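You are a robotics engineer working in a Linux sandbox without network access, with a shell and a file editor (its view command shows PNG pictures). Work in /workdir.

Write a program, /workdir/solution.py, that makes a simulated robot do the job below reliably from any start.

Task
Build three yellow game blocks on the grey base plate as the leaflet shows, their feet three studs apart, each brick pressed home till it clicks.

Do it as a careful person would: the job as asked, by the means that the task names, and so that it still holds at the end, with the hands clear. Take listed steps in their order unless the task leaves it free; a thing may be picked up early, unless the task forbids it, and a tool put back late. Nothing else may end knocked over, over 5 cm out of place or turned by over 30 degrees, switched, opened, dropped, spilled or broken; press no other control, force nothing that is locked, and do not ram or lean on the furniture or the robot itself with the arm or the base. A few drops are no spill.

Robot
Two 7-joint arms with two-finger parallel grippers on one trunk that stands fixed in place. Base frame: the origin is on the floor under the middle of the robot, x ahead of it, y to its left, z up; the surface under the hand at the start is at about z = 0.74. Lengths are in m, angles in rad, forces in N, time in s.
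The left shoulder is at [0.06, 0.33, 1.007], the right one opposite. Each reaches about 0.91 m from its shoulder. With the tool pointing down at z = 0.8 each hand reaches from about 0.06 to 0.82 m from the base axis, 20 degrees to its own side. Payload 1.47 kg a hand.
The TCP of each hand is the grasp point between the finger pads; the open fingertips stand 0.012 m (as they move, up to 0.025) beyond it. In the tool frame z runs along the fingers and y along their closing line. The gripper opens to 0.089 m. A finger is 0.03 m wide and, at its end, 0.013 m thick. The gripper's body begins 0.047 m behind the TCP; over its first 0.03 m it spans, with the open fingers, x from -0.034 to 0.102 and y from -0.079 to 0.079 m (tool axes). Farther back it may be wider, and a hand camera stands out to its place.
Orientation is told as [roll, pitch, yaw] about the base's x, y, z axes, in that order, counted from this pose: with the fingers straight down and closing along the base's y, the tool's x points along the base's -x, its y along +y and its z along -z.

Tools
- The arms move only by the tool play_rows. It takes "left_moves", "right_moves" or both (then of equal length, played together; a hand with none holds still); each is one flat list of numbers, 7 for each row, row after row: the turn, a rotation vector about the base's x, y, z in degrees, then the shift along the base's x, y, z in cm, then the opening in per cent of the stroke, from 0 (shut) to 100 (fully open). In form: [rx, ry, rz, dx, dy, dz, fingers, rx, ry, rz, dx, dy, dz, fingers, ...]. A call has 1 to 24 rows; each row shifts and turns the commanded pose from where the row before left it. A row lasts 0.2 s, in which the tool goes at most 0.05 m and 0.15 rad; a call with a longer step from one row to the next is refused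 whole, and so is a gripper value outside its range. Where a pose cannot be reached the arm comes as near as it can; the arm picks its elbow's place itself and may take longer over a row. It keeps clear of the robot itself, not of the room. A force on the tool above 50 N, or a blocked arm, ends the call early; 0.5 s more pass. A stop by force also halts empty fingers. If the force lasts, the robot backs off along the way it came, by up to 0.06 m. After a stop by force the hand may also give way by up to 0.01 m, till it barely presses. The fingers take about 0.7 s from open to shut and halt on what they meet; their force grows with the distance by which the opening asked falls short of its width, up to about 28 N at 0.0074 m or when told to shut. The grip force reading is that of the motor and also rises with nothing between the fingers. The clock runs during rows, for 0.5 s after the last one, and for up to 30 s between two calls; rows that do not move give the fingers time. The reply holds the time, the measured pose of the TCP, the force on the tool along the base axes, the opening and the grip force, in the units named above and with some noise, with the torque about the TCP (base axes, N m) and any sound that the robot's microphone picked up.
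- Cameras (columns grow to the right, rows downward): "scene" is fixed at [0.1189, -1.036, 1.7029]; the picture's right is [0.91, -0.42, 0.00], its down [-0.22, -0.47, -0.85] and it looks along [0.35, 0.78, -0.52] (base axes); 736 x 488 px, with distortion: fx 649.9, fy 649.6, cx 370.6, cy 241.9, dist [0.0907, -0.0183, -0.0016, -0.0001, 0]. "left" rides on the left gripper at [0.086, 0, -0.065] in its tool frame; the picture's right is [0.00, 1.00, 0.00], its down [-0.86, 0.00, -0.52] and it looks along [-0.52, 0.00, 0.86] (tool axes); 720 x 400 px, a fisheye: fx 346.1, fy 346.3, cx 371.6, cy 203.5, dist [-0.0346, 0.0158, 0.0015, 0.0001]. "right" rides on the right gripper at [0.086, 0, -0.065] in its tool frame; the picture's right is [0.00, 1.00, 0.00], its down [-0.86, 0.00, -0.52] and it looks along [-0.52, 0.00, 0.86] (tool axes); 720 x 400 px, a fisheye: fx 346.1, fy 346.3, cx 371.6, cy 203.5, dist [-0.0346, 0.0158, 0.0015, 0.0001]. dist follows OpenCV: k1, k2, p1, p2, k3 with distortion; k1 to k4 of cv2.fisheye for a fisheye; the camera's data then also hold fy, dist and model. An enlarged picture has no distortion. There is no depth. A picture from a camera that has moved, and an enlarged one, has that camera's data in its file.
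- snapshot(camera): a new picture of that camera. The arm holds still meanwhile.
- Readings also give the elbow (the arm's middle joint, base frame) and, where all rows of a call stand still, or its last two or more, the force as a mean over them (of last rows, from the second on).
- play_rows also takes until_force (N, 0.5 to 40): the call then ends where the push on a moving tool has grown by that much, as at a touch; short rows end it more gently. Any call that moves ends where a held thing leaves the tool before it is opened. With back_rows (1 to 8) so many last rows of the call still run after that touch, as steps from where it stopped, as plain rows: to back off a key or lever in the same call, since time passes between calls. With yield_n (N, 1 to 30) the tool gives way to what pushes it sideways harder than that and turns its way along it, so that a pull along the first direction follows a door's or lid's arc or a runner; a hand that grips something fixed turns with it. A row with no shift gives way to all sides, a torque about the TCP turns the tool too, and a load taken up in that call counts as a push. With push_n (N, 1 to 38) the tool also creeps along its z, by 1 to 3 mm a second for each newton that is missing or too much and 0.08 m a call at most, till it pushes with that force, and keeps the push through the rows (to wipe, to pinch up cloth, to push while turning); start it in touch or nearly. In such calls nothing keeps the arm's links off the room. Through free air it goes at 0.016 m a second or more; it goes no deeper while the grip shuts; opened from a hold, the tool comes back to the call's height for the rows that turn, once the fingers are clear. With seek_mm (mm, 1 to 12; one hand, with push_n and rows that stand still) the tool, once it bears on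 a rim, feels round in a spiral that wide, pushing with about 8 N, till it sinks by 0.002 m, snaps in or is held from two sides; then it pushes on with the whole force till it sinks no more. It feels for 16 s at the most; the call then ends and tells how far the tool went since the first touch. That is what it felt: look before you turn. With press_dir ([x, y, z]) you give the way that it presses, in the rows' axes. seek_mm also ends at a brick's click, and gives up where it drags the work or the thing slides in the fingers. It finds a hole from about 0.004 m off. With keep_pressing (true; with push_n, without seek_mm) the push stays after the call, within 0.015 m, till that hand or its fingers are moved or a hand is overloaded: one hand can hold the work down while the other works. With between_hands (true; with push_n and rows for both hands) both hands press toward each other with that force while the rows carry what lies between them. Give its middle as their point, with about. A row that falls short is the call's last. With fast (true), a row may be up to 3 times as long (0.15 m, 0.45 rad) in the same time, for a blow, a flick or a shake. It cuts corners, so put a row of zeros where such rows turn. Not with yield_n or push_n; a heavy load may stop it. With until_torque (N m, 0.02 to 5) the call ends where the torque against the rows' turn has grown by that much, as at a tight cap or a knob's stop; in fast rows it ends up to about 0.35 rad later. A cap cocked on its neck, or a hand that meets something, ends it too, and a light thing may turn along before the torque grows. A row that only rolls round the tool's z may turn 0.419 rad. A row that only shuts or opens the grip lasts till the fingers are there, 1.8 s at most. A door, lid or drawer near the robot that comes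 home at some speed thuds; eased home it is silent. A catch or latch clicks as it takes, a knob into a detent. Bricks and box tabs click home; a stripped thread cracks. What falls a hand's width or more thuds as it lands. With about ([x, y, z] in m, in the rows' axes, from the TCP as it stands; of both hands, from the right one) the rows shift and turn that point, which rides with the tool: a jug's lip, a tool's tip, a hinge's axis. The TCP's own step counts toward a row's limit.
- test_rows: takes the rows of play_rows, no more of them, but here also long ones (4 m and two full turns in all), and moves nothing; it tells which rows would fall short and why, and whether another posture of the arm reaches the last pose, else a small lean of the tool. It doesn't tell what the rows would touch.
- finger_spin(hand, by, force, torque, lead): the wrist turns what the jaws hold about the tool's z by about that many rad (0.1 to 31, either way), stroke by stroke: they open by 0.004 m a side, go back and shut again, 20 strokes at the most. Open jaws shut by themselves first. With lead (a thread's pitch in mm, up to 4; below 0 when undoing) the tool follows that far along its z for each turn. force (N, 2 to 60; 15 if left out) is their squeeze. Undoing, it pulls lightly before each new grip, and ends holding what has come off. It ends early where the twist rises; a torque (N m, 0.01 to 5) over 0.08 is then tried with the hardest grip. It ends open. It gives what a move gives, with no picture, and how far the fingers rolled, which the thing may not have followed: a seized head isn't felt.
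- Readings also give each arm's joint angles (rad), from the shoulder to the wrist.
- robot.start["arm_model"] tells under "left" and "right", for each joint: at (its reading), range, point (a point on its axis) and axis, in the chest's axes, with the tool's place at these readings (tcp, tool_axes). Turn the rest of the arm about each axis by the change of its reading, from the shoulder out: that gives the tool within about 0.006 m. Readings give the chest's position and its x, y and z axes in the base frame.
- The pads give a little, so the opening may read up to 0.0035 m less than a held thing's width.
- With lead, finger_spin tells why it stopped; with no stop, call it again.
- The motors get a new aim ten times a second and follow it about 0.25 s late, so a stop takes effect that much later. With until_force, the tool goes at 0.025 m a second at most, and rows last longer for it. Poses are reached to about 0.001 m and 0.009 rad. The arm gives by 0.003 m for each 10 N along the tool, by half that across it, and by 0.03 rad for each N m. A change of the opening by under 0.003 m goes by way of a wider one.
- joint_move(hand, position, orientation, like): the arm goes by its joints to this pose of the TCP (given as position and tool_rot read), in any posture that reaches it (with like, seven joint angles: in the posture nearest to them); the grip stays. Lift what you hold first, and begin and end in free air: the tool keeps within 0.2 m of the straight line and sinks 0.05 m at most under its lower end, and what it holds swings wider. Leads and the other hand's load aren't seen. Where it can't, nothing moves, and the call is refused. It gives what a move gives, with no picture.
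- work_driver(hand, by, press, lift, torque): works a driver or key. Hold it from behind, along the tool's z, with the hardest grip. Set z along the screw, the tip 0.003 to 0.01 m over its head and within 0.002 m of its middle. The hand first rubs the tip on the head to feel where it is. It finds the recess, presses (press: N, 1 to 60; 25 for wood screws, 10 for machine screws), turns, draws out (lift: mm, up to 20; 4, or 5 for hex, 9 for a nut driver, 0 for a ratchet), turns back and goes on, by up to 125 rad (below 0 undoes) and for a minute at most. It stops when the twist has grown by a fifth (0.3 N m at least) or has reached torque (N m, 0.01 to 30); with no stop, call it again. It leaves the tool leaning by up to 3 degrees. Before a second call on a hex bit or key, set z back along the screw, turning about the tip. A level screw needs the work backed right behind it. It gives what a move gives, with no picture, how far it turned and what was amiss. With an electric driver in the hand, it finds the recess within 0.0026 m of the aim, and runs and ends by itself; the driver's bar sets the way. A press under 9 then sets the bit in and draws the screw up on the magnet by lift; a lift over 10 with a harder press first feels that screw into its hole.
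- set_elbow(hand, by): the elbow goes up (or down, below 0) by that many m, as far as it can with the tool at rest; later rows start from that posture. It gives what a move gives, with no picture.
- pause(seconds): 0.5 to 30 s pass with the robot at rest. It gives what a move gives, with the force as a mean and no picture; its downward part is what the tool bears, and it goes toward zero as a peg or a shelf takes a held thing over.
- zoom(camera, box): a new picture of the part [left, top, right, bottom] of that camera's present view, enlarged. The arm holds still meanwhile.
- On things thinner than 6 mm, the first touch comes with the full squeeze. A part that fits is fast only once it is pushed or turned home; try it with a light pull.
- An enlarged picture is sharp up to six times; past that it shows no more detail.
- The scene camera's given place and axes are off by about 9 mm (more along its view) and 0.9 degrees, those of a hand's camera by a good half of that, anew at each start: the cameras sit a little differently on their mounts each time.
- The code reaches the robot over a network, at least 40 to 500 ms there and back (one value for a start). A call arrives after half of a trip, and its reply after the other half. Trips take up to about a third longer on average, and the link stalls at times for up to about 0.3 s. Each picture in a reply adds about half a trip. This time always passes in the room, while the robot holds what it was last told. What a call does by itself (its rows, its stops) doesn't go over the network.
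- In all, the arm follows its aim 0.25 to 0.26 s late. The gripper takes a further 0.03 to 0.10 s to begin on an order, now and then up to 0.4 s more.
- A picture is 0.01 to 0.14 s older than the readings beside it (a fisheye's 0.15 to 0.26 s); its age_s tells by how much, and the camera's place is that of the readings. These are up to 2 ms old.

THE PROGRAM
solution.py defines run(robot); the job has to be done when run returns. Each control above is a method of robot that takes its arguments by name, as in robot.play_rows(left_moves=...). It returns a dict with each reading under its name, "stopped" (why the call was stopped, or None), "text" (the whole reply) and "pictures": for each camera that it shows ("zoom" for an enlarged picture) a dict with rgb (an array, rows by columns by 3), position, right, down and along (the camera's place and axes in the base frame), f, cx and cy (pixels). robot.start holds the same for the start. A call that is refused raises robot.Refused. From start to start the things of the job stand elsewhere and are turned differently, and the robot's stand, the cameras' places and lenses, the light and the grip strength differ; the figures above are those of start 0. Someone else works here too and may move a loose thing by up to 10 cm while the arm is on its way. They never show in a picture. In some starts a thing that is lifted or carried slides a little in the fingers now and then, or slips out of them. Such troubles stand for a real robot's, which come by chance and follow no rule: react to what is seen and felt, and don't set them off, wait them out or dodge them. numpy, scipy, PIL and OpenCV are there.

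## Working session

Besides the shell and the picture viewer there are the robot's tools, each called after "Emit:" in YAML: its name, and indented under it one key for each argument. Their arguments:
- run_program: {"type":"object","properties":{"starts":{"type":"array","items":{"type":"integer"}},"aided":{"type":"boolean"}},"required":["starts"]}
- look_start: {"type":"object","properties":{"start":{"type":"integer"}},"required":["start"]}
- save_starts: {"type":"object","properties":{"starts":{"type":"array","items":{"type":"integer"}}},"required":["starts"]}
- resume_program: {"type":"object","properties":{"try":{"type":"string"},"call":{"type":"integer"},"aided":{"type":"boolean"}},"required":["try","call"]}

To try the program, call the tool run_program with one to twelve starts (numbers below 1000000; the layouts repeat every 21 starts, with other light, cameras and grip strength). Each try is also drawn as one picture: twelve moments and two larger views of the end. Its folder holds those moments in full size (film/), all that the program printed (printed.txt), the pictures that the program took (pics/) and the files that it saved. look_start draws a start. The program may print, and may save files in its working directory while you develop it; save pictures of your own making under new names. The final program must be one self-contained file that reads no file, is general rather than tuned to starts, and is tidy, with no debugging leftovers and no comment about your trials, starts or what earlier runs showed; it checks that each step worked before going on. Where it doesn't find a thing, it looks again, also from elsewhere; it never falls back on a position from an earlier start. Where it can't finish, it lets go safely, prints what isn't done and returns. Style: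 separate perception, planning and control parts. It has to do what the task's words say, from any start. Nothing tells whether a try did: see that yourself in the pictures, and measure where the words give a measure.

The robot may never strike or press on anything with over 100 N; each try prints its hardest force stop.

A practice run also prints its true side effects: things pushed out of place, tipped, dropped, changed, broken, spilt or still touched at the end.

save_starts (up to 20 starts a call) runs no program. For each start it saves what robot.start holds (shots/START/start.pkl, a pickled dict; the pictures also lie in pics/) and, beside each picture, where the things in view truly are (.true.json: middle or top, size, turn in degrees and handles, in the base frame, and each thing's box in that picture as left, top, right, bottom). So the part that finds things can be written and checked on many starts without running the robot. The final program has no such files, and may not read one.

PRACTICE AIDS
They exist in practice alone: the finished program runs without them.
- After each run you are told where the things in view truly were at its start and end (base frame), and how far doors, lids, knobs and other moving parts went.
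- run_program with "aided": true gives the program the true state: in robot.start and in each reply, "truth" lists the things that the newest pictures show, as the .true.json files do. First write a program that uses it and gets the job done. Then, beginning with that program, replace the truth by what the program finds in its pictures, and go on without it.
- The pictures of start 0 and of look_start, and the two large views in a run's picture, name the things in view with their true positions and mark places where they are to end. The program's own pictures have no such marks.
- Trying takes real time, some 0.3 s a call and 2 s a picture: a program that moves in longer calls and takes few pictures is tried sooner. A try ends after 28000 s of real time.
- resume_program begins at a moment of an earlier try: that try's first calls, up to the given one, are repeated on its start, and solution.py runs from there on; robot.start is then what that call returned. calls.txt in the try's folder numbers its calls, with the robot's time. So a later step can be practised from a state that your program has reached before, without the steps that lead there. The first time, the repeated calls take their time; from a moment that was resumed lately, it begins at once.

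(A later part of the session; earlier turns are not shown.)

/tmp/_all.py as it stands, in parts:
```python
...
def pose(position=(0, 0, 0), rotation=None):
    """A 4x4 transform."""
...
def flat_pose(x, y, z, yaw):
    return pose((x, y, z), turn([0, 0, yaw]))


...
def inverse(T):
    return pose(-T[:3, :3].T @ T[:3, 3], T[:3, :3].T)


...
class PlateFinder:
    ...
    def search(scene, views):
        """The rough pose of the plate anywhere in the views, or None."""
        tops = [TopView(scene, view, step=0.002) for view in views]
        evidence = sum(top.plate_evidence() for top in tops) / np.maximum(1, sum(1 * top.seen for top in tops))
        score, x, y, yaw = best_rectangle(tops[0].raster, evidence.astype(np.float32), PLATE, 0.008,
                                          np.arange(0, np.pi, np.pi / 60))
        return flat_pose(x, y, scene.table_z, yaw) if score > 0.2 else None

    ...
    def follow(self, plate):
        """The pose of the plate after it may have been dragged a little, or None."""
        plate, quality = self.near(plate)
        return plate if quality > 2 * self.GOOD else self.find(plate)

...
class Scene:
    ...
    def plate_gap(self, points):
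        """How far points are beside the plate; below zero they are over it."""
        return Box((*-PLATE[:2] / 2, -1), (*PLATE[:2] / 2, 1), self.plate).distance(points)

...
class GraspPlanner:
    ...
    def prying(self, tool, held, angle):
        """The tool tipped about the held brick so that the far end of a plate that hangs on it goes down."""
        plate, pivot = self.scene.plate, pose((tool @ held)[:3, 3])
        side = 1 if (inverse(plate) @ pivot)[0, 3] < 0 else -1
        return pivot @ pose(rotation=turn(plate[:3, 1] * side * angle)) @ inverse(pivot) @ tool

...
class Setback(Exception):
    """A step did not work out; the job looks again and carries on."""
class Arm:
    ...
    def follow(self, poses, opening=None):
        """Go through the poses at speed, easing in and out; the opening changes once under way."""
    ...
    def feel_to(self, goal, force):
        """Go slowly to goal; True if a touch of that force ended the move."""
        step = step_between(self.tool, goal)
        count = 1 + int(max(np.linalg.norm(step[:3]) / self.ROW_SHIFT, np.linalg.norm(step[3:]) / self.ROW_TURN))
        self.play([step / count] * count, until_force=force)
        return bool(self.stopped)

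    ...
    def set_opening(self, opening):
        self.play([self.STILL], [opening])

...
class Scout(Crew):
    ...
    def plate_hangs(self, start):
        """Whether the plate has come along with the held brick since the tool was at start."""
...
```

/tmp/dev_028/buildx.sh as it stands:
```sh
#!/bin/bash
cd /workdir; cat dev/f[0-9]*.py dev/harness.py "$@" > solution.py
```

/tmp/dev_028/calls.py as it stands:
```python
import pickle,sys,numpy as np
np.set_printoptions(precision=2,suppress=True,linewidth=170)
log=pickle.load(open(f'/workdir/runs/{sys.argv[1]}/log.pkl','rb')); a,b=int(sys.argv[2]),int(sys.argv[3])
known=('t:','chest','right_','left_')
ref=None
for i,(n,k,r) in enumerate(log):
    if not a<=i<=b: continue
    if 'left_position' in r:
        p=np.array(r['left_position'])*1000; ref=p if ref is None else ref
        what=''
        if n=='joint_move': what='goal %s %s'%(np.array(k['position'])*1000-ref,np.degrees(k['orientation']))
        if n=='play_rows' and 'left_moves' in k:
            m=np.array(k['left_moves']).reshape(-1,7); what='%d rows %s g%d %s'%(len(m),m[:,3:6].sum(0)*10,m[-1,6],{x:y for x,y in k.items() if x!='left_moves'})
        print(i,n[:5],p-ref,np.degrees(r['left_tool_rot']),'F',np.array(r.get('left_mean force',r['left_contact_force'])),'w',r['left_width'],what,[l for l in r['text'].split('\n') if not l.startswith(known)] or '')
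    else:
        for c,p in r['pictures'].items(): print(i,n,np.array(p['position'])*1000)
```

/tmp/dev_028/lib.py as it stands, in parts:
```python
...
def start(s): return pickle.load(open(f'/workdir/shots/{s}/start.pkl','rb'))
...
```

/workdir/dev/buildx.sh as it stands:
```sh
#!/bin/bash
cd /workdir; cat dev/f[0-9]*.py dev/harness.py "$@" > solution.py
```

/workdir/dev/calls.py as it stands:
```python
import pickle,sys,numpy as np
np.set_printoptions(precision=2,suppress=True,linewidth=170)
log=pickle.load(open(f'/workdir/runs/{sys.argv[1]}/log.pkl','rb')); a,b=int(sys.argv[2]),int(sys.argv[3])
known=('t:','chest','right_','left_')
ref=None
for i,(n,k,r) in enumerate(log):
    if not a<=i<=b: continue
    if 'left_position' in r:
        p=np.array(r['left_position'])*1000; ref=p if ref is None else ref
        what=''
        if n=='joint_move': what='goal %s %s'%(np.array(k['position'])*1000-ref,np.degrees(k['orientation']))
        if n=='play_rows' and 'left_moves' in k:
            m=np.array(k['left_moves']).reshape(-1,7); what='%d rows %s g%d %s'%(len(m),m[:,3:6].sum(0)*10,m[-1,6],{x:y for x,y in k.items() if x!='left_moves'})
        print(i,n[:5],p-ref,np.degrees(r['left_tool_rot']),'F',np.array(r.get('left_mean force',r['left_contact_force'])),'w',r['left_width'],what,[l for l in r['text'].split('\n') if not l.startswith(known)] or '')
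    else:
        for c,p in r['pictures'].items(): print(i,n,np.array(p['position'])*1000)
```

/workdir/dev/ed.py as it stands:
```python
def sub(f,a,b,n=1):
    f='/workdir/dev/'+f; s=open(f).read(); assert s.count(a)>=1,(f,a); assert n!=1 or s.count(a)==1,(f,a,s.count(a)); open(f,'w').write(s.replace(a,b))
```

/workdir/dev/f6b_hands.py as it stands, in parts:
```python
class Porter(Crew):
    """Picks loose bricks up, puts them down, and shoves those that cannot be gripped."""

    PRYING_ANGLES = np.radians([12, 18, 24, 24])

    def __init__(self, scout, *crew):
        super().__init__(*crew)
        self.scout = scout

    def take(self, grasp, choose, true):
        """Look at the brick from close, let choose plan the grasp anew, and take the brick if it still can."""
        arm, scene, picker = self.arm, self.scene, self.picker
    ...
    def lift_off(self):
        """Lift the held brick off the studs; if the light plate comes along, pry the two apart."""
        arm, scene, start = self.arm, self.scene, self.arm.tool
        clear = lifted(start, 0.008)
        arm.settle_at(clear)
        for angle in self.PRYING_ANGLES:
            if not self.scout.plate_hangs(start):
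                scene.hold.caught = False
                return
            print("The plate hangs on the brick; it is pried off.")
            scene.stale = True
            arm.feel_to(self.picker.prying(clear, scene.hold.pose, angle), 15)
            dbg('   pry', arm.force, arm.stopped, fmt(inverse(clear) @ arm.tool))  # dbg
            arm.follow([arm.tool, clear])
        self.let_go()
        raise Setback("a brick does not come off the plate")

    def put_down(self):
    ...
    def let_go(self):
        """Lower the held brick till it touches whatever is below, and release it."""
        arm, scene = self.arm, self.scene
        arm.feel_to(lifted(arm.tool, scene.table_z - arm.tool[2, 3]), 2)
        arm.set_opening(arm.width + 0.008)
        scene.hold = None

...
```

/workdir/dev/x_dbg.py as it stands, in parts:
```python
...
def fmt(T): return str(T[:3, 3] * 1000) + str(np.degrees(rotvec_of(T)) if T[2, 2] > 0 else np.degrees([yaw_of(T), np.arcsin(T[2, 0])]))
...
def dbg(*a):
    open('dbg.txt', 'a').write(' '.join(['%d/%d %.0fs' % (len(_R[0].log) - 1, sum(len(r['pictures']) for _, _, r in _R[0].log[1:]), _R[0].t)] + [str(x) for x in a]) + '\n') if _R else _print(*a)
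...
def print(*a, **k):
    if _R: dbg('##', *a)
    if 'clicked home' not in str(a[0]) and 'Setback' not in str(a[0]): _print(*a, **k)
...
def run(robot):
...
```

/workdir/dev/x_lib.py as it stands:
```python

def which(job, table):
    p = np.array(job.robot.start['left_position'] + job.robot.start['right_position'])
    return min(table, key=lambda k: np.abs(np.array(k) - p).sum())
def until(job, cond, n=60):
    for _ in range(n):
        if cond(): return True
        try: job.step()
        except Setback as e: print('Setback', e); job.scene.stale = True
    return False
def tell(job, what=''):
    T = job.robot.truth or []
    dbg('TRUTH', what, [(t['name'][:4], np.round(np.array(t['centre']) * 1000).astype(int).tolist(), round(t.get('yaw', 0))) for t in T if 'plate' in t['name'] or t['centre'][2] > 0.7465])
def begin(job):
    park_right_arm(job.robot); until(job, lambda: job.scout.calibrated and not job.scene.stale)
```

```bash
cd /workdir/dev; python3 - <<'E'
from ed import sub
sub('f6b_hands.py','''        for angle in self.PRYING_ANGLES:
            if not self.scout.plate_hangs(start):
                scene.hold.caught = False
                return
            print("The plate hangs on the brick; it is pried off.")
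            scene.stale = True
            arm.feel_to(self.picker.prying(clear, scene.hold.pose, angle), 15)
            dbg('   pry', arm.force, arm.stopped, fmt(inverse(clear) @ arm.tool))  # dbg
            arm.follow([arm.tool, clear])
        self.let_go()
        raise Setback("a brick does not come off the plate")
''','''        angles = list(self.PRYING_ANGLES)
        while self.scout.plate_hangs(start):
            scene.stale = True
            if not angles:
                self.let_go()
                raise Setback("a brick does not come off the plate")
            print("The plate hangs on the brick; it is pried off.")
            arm.feel_to(self.picker.prying(clear, scene.hold.pose, angles.pop(0)), 15)
            dbg('   pry', arm.force, arm.stopped, fmt(inverse(clear) @ arm.tool))  # dbg
            arm.follow([arm.tool, clear])
        scene.hold.caught = False
''')
sub('f6b_hands.py','np.radians([12, 18, 24, 24])','np.radians([14, 20, 25, 29])')
E
python3 calls.py 028_start33 80 90 | cut -c1-330;  python3 calls.py 028_start33 712 720 | cut -c1-330; grep -hE 'slide|slid' ../runs/028_start*/dbg.txt | awk '$3=="slide" && $4>0.45 || $3=="##"' | head -30
```

```text
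80 pause [0. 0. 0.] [ -0.11  -0.11 155.39] F [ 0.03  0.23 -0.14] w 0.0416  
81 zoom [591.5 251.4 877.6]
82 play_ [  0.6   0.7 -43.1] [  0.34   0.23 155.9 ] F [-0.1  0.1  0.1] w 0.0416 1 rows [  1.25   0.67 -43.12] g46 {'until_force': 4} ["left joints allow a turn about the tool's z of: [2.618, -4.189]"]
83 joint [  1.3   0.2 -46.1] [  0.    -0.23 155.79] F [-0.3  0.5  0.4] w 0.0416 goal [  1.25   0.67 -46.12] [  0.     0.   155.92] 
84 play_ [  1.4   0.5 -46. ] [  0.    -0.23 155.9 ] F [0.06 0.24 0.19] w 0.0315 1 rows [0. 0. 0.] g0 {} ["left joints allow a turn about the tool's z of: [2.618, -4.189]"]
85 pause [  1.4   0.4 -46. ] [  0.    -0.23 155.9 ] F [-0.05  0.09 -0.19] w 0.0315  
86 zoom [593.3 252.5 831.5]
87 play_ [ 72.5 -29.2 -16.9] [-0.06  0.29 87.72] F [-0.08 -0.13  0.08] w 0.0 13 rows [ 71.87 -28.89  29.93] g0 {} ["left joints allow a turn about the tool's z of: [2.269, -5.236]", 'stopped in row 13 (left hand): the held thing left the tool; the commanded pose is now the measured one']
88 play_ [ 72.5 -29.2 -16.9] [-0.06  0.29 87.72] F [0.24 0.03 0.15] w 0.0 1 rows [0. 0. 0.] g0 {} ["left joints allow a turn about the tool's z of: [2.269, -5.236]"]
89 pause [ 72.5 -29.2 -16.9] [-0.06  0.29 87.72] F [-0.02 -0.21 -0.06] w 0.0  
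90 play_ [45.2 39.8 63.5] [ -0.11  10.2  178.59] F [-0.15  0.15  0.28] w 0.0891 15 rows [-27.79  68.35  81.85] g100 {} ["left joints allow a turn about the tool's z of: [2.967, -3.84]"]
712 zoom [625.  303.6 878.4]
713 play_ [0. 0. 0.] [ 0.29 -0.17 68.53] F [-0.7  0.2  0.2] w 0.0417 1 rows [ -1.22   0.92 -43.69] g46 {'until_force': 4} ["left joints allow a turn about the tool's z of: [1.571, -5.76]", 'stops so far: 2, the hardest at 50 N']
714 joint [-0.1 -2.2 -0.5] [ 0.17 -0.17 68.53] F [0.4 0.8 0.4] w 0.0417 goal [-0.32 -1.88 -0.79] [ 0.    0.   68.36] ['stops so far: 2, the hardest at 50 N']
715 play_ [ 0.  -2.5 -0.5] [-0.11  0.   68.41] F [ 0.15  0.25 -0.06] w 0.0315 1 rows [0. 0. 0.] g0 {} ["left joints allow a turn about the tool's z of: [1.571, -5.76]", 'stops so far: 2, the hardest at 50 N']
716 pause [ 0.  -2.5 -0.5] [-0.11  0.   68.41] F [ 0.   -0.28  0.08] w 0.0315  ['stops so far: 2, the hardest at 50 N']
717 zoom [624.1 304.  831.7]
718 play_ [-26.2 -61.9  46.6] [ -0.11   0.11 105.31] F [ 0.9 -0.7 -0.6] w 0.0 18 rows [ -78.31 -170.93   51.9 ] g0 {} ["left joints allow a turn about the tool's z of: [2.269, -5.061]", 'stops so far: 2, the hardest at 50 N', 'stopped in row 8 (left hand): the held thing left the tool; the commanded pose is now the measured one'
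719 play_ [-26.4 -59.6  46.7] [ -0.11   0.   105.37] F [-0.3   0.07  0.07] w 0.0 1 rows [0. 0. 0.] g0 {} ["left joints allow a turn about the tool's z of: [2.269, -5.061]", 'stops so far: 2, the hardest at 50 N']
720 pause [-26.4 -59.6  46.7] [ -0.11   0.   105.37] F [0.04 0.07 0.29] w 0.0  ['stops so far: 2, the hardest at 50 N']
```

```bash
cd /workdir/dev; cat > x_stress.py <<'E'

def stress(job, drops=7):
    arm, sc = job.arm, job.scene
    rng = np.random.default_rng(int(abs(job.robot.start['left_position'][0]) * 1e4) + SEED)
    plan = sorted(rng.choice(np.arange(1, 15), drops)); follow = arm.follow; settle = arm.settle_at
    def slip(what):
        dbg('TEST drop', what, fmt(inverse(sc.plate) @ arm.tool @ sc.hold.pose)); plan.pop(0)
        arm.set_opening(0.04); arm.set_opening(0.0); raise Setback('TEST dropped')
    def due(): return plan and plan[0] <= len(sc.built) and sc.hold is not None and sc.hold.true
    def hook(poses, opening=None):
        if due() and len(poses) > 3 and sc.plate_gap(poses[-1][:3, 3]) < 0:
            goal = poses[-1]; kind = rng.integers(3)
            if kind == 0: follow(poses[:max(2, int(len(poses) * rng.uniform(0.3, 1.0)))], opening)
            elif kind == 1: follow([*poses, pose((*rng.normal(0, 0.01, 2), 0)) @ goal @ flat_pose(0, 0, 0, rng.normal(0, 0.4))], opening)
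            else: follow(poses, opening)
            slip(kind)
        follow(poses, opening)
    arm.follow = hook
    job.run(); tell(job)
SEED = 0
def SCRIPT(job): stress(job)
SETBACKS, STEPS = 20, 200
E
cat > sum2.py <<'E'
import sys,glob,re
for d in sorted(glob.glob('/workdir/runs/%s*'%sys.argv[1])):
    print('==',d.split('/')[-1])
    for l in open(d+'/dbg.txt'):
        if re.search(r'TEST drop|hangs\?|##|found|resolve|^\S+ \S+ move|shove|Traceback|Error|stock|WAY',l) and 'clicked home' not in l and 'TEST dropped' not in l: print('  ',re.sub(r'\s+',' ',l.strip())[:170])
E
./buildx.sh dev/x_dbg.py dev/x_lib.py dev/x_stress.py
```

```text
(no output)
```

Emit:
run_program:
  starts: [1,5,9,14]
  aided: true

```text
start 1: the program ran to its end; ended at 1387 s after 1042 calls; force stops 2, the hardest at 50 N; side effects: none; picture: runs/030_start1/film.png
truly, at the start (base frame, m): grey base plate middle [0.534, 0.307, 0.742], turned 88.0 degrees; yellow two-by-four brick middle [0.565, 0.434, 0.746], turned 155.0 degrees; yellow two-by-four brick middle [0.6, 0.324, 0.746], turned -33.0 degrees; yellow two-by-four brick middle [0.748, 0.443, 0.746], turned -153.0 degrees; yellow two-by-four brick middle [0.745, 0.337, 0.746], turned 20.0 degrees; yellow two-by-four brick middle [0.706, 0.276, 0.746], turned 48.0 degrees; yellow two-by-four brick middle [0.551, 0.184, 0.746], turned 101.0 degrees; yellow two-by-four brick middle [0.693, 0.463, 0.746], turned 129.0 degrees; yellow two-by-four brick middle [0.634, 0.244, 0.746], turned 49.0 degrees; yellow two-by-four brick middle [0.506, 0.442, 0.746], turned 7.0 degrees; yellow two-by-four brick middle [0.513, 0.53, 0.746], turned -169.0 degrees; yellow two-by-four brick middle [0.761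, 0.523, 0.746], turned -1.0 degrees; yellow two-by-four brick middle [0.668, 0.394, 0.746], turned -1.0 degrees; yellow two-by-four brick middle [0.45, 0.306, 0.746], turned 56.0 degrees; yellow two-by-four brick middle [0.426, 0.411, 0.746], turned 71.0 degrees; yellow two-by-four brick middle [0.649, 0.313, 0.746], turned 67.0 degrees
truly, at the end (base frame, m): grey base plate middle [0.525, 0.301, 0.742], turned 89.0 degrees; yellow two-by-four brick middle [0.524, 0.245, 0.768], turned -91.0 degrees; yellow two-by-four brick middle [0.516, 0.245, 0.749], turned 89.0 degrees; yellow two-by-four brick middle [0.524, 0.245, 0.778], turned 89.0 degrees; yellow two-by-four brick middle [0.525, 0.301, 0.768], turned -1.0 degrees; yellow two-by-four brick middle [0.525, 0.301, 0.758], turned -1.0 degrees; yellow two-by-four brick middle [0.525, 0.293, 0.749], turned 179.0 degrees; yellow two-by-four brick middle [0.526, 0.357, 0.768], turned 89.0 degrees; yellow two-by-four brick middle [0.525, 0.309, 0.749], turned -1.0 degrees; yellow two-by-four brick middle [0.534, 0.356, 0.749], turned 89.0 degrees; yellow two-by-four brick middle [0.525, 0.301, 0.778], turned 179.0 degrees; yellow two-by-four brick middle [0.525, 0.357, 0.778], turned 89.0 degrees; yellow two-by-four brick middle [0.526, 0.357, 0.758], turned 89.0 degrees; yellow two-by-four brick middle [0.518, 0.357, 0.749], turned 89.0 degrees; yellow two-by-four brick middle [0.532, 0.244, 0.749], turned 89.0 degrees; yellow two-by-four brick middle [0.524, 0.245, 0.758], turned 89.0 degrees
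The blocks' tops are 0.1, 0.2, 0.2 mm from their places.
All three blocks are built.

start 5: the program ran to its end; ended at 1913 s after 1226 calls; force stops 3, the hardest at 50 N; side effects: none; picture: runs/030_start5/film.png
truly, at the start (base frame, m): grey base plate middle [0.52, 0.243, 0.742], turned -165.0 degrees; yellow two-by-four brick middle [0.533, 0.085, 0.746], turned 13.0 degrees; yellow two-by-four brick middle [0.479, 0.432, 0.746], turned 133.0 degrees; yellow two-by-four brick middle [0.663, 0.208, 0.746], turned -7.0 degrees; yellow two-by-four brick middle [0.43, 0.328, 0.746], turned -44.0 degrees; yellow two-by-four brick middle [0.751, 0.217, 0.746], turned 65.0 degrees; yellow two-by-four brick middle [0.708, 0.153, 0.746], turned 32.0 degrees; yellow two-by-four brick middle [0.655, 0.139, 0.746], turned -31.0 degrees; yellow two-by-four brick middle [0.525, 0.4, 0.746], turned 70.0 degrees; yellow two-by-four brick middle [0.707, 0.394, 0.746], turned 148.0 degrees; yellow two-by-four brick middle [0.433, 0.458, 0.746], turned -100.0 degrees; yellow two-by-four brick middle [0.547, 0.129, 0.746], turned 37.0 degrees; yellow two-by-four brick middle [0.629, 0.405, 0.746], turned 141.0 degrees; yellow two-by-four brick middle [0.596, 0.473, 0.746], turned 156.0 degrees; yellow two-by-four brick middle [0.7, 0.265, 0.746], turned 93.0 degrees; yellow two-by-four brick middle [0.582, 0.358, 0.746], turned -111.0 degrees
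truly, at the end (base frame, m): grey base plate middle [0.509, 0.246, 0.742], turned -161.0 degrees; yellow two-by-four brick middle [0.502, 0.243, 0.749], turned -71.0 degrees; yellow two-by-four brick middle [0.509, 0.246, 0.768], turned 109.0 degrees; yellow two-by-four brick middle [0.459, 0.22, 0.749], turned 19.0 degrees; yellow two-by-four brick middle [0.56, 0.271, 0.749], turned 19.0 degrees; yellow two-by-four brick middle [0.562, 0.264, 0.768], turned 19.0 degrees; yellow two-by-four brick middle [0.509, 0.246, 0.758], turned 109.0 degrees; yellow two-by-four brick middle [0.456, 0.227, 0.758], turned 19.0 degrees; yellow two-by-four brick middle [0.565, 0.256, 0.749], turned 19.0 degrees; yellow two-by-four brick middle [0.456, 0.227, 0.778], turned -161.0 degrees; yellow two-by-four brick middle [0.509, 0.246, 0.778], turned -71.0 degrees; yellow two-by-four brick middle [0.454, 0.235, 0.749], turned 19.0 degrees; yellow two-by-four brick middle [0.456, 0.227, 0.768], turned 19.0 degrees; yellow two-by-four brick middle [0.562, 0.264, 0.778], turned -161.0 degrees; yellow two-by-four brick middle [0.562, 0.264, 0.758], turned 19.0 degrees; yellow two-by-four brick middle [0.517, 0.248, 0.749], turned 109.0 degrees
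Brick 2 may not be home.
The plate hangs on the brick; it is pried off.
The blocks' tops are 0.1, 0.1, 0.1 mm from their places.
All three blocks are built.

start 9: the program ran to its end; ended at 1698 s after 1231 calls; force stops 1, the hardest at 50 N; side effects: none; picture: runs/030_start9/film.png
truly, at the start (base frame, m): grey base plate middle [0.536, 0.328, 0.742], turned 62.0 degrees; yellow two-by-four brick middle [0.529, 0.445, 0.746], turned 24.0 degrees; yellow two-by-four brick middle [0.669, 0.23, 0.746], turned -161.0 degrees; yellow two-by-four brick middle [0.717, 0.365, 0.746], turned 52.0 degrees; yellow two-by-four brick middle [0.561, 0.511, 0.746], turned 98.0 degrees; yellow two-by-four brick middle [0.641, 0.388, 0.746], turned -144.0 degrees; yellow two-by-four brick middle [0.615, 0.189, 0.746], turned -17.0 degrees; yellow two-by-four brick middle [0.733, 0.263, 0.746], turned -43.0 degrees; yellow two-by-four brick middle [0.694, 0.176, 0.746], turned 38.0 degrees; yellow two-by-four brick middle [0.808, 0.248, 0.746], turned -121.0 degrees; yellow two-by-four brick middle [0.763, 0.345, 0.746], turned -56.0 degrees; yellow two-by-four brick middle [0.656, 0.32, 0.746], turned 57.0 degrees; yellow two-by-four brick middle [0.709, 0.421, 0.746], turned 63.0 degrees; yellow two-by-four brick middle [0.626, 0.467, 0.746], turned 56.0 degrees; yellow two-by-four brick middle [0.487, 0.529, 0.746], turned 129.0 degrees; yellow two-by-four brick middle [0.811, 0.164, 0.746], turned 162.0 degrees
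truly, at the end (base frame, m): grey base plate middle [0.505, 0.347, 0.742], turned 15.0 degrees; yellow two-by-four brick middle [0.449, 0.34, 0.749], turned 15.0 degrees; yellow two-by-four brick middle [0.451, 0.333, 0.758], turned -165.0 degrees; yellow two-by-four brick middle [0.505, 0.347, 0.758], turned 105.0 degrees; yellow two-by-four brick middle [0.559, 0.362, 0.768], turned 15.0 degrees; yellow two-by-four brick middle [0.557, 0.37, 0.749], turned -165.0 degrees; yellow two-by-four brick middle [0.513, 0.349, 0.749], turned 105.0 degrees; yellow two-by-four brick middle [0.559, 0.362, 0.758], turned 15.0 degrees; yellow two-by-four brick middle [0.451, 0.333, 0.768], turned 15.0 degrees; yellow two-by-four brick middle [0.451, 0.333, 0.778], turned -165.0 degrees; yellow two-by-four brick middle [0.505, 0.347, 0.768], turned -75.0 degrees; yellow two-by-four brick middle [0.497, 0.345, 0.749], turned -75.0 degrees; yellow two-by-four brick middle [0.561, 0.354, 0.749], turned -165.0 degrees; yellow two-by-four brick middle [0.453, 0.325, 0.749], turned 15.0 degrees; yellow two-by-four brick middle [0.505, 0.347, 0.778], turned 105.0 degrees; yellow two-by-four brick middle [0.559, 0.362, 0.778], turned -165.0 degrees
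The plate hangs on the brick; it is pried off.
The plate hangs on the brick; it is pried off.
The plate hangs on the brick; it is pried off.
The plate hangs on the brick; it is pried off.
Brick 12 may not be home.
The blocks' tops are 0.2, 0.1, 0.1 mm from their places.
All three blocks are built.

start 14: the program ran to its end; ended at 3696 s after 2215 calls; force stops 5, the hardest at 50 N; side effects: none; picture: runs/030_start14/film.png
truly, at the start (base frame, m): grey base plate middle [0.484, 0.207, 0.742], turned -86.0 degrees; yellow two-by-four brick middle [0.693, 0.178, 0.746], turned 105.0 degrees; yellow two-by-four brick middle [0.628, 0.14, 0.746], turned -34.0 degrees; yellow two-by-four brick middle [0.519, 0.352, 0.746], turned 180.0 degrees; yellow two-by-four brick middle [0.609, 0.262, 0.746], turned -106.0 degrees; yellow two-by-four brick middle [0.731, 0.273, 0.746], turned 28.0 degrees; yellow two-by-four brick middle [0.432, 0.016, 0.746], turned -10.0 degrees; yellow two-by-four brick middle [0.494, 0.05, 0.746], turned 37.0 degrees; yellow two-by-four brick middle [0.759, 0.317, 0.746], turned 14.0 degrees; yellow two-by-four brick middle [0.735, 0.079, 0.746], turned -69.0 degrees; yellow two-by-four brick middle [0.45, 0.376, 0.746], turned -80.0 degrees; yellow two-by-four brick middle [0.554, 0.174, 0.746], turned 137.0 degrees; yellow two-by-four brick middle [0.68, 0.286, 0.746], turned -18.0 degrees; yellow two-by-four brick middle [0.705, 0.344, 0.746], turned 104.0 degrees; yellow two-by-four brick middle [0.429, 0.159, 0.746], turned -91.0 degrees; yellow two-by-four brick middle [0.414, 0.2, 0.746], turned -180.0 degrees
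truly, at the end (base frame, m): grey base plate middle [0.487, 0.208, 0.742], turned -85.0 degrees; yellow two-by-four brick middle [0.482, 0.264, 0.758], turned 95.0 degrees; yellow two-by-four brick middle [0.487, 0.208, 0.758], turned 5.0 degrees; yellow two-by-four brick middle [0.49, 0.265, 0.749], turned -85.0 degrees; yellow two-by-four brick middle [0.492, 0.153, 0.758], turned 95.0 degrees; yellow two-by-four brick middle [0.482, 0.264, 0.768], turned 95.0 degrees; yellow two-by-four brick middle [0.428, -0.074, 0.746], turned 39.0 degrees; yellow two-by-four brick middle [0.486, 0.216, 0.749], turned 5.0 degrees; yellow two-by-four brick middle [0.487, 0.208, 0.778], turned 5.0 degrees; yellow two-by-four brick middle [0.487, 0.208, 0.768], turned 5.0 degrees; yellow two-by-four brick middle [0.5, 0.153, 0.749], turned -85.0 degrees; yellow two-by-four brick middle [0.474, 0.263, 0.749], turned 95.0 degrees; yellow two-by-four brick middle [0.492, 0.153, 0.778], turned -85.0 degrees; yellow two-by-four brick middle [0.492, 0.153, 0.768], turned 95.0 degrees; yellow two-by-four brick middle [0.487, 0.2, 0.749], turned 5.0 degrees; yellow two-by-four brick middle [0.484, 0.152, 0.749], turned -85.0 degrees
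Not done: 1 of the 15 bricks are not on the plate.
```

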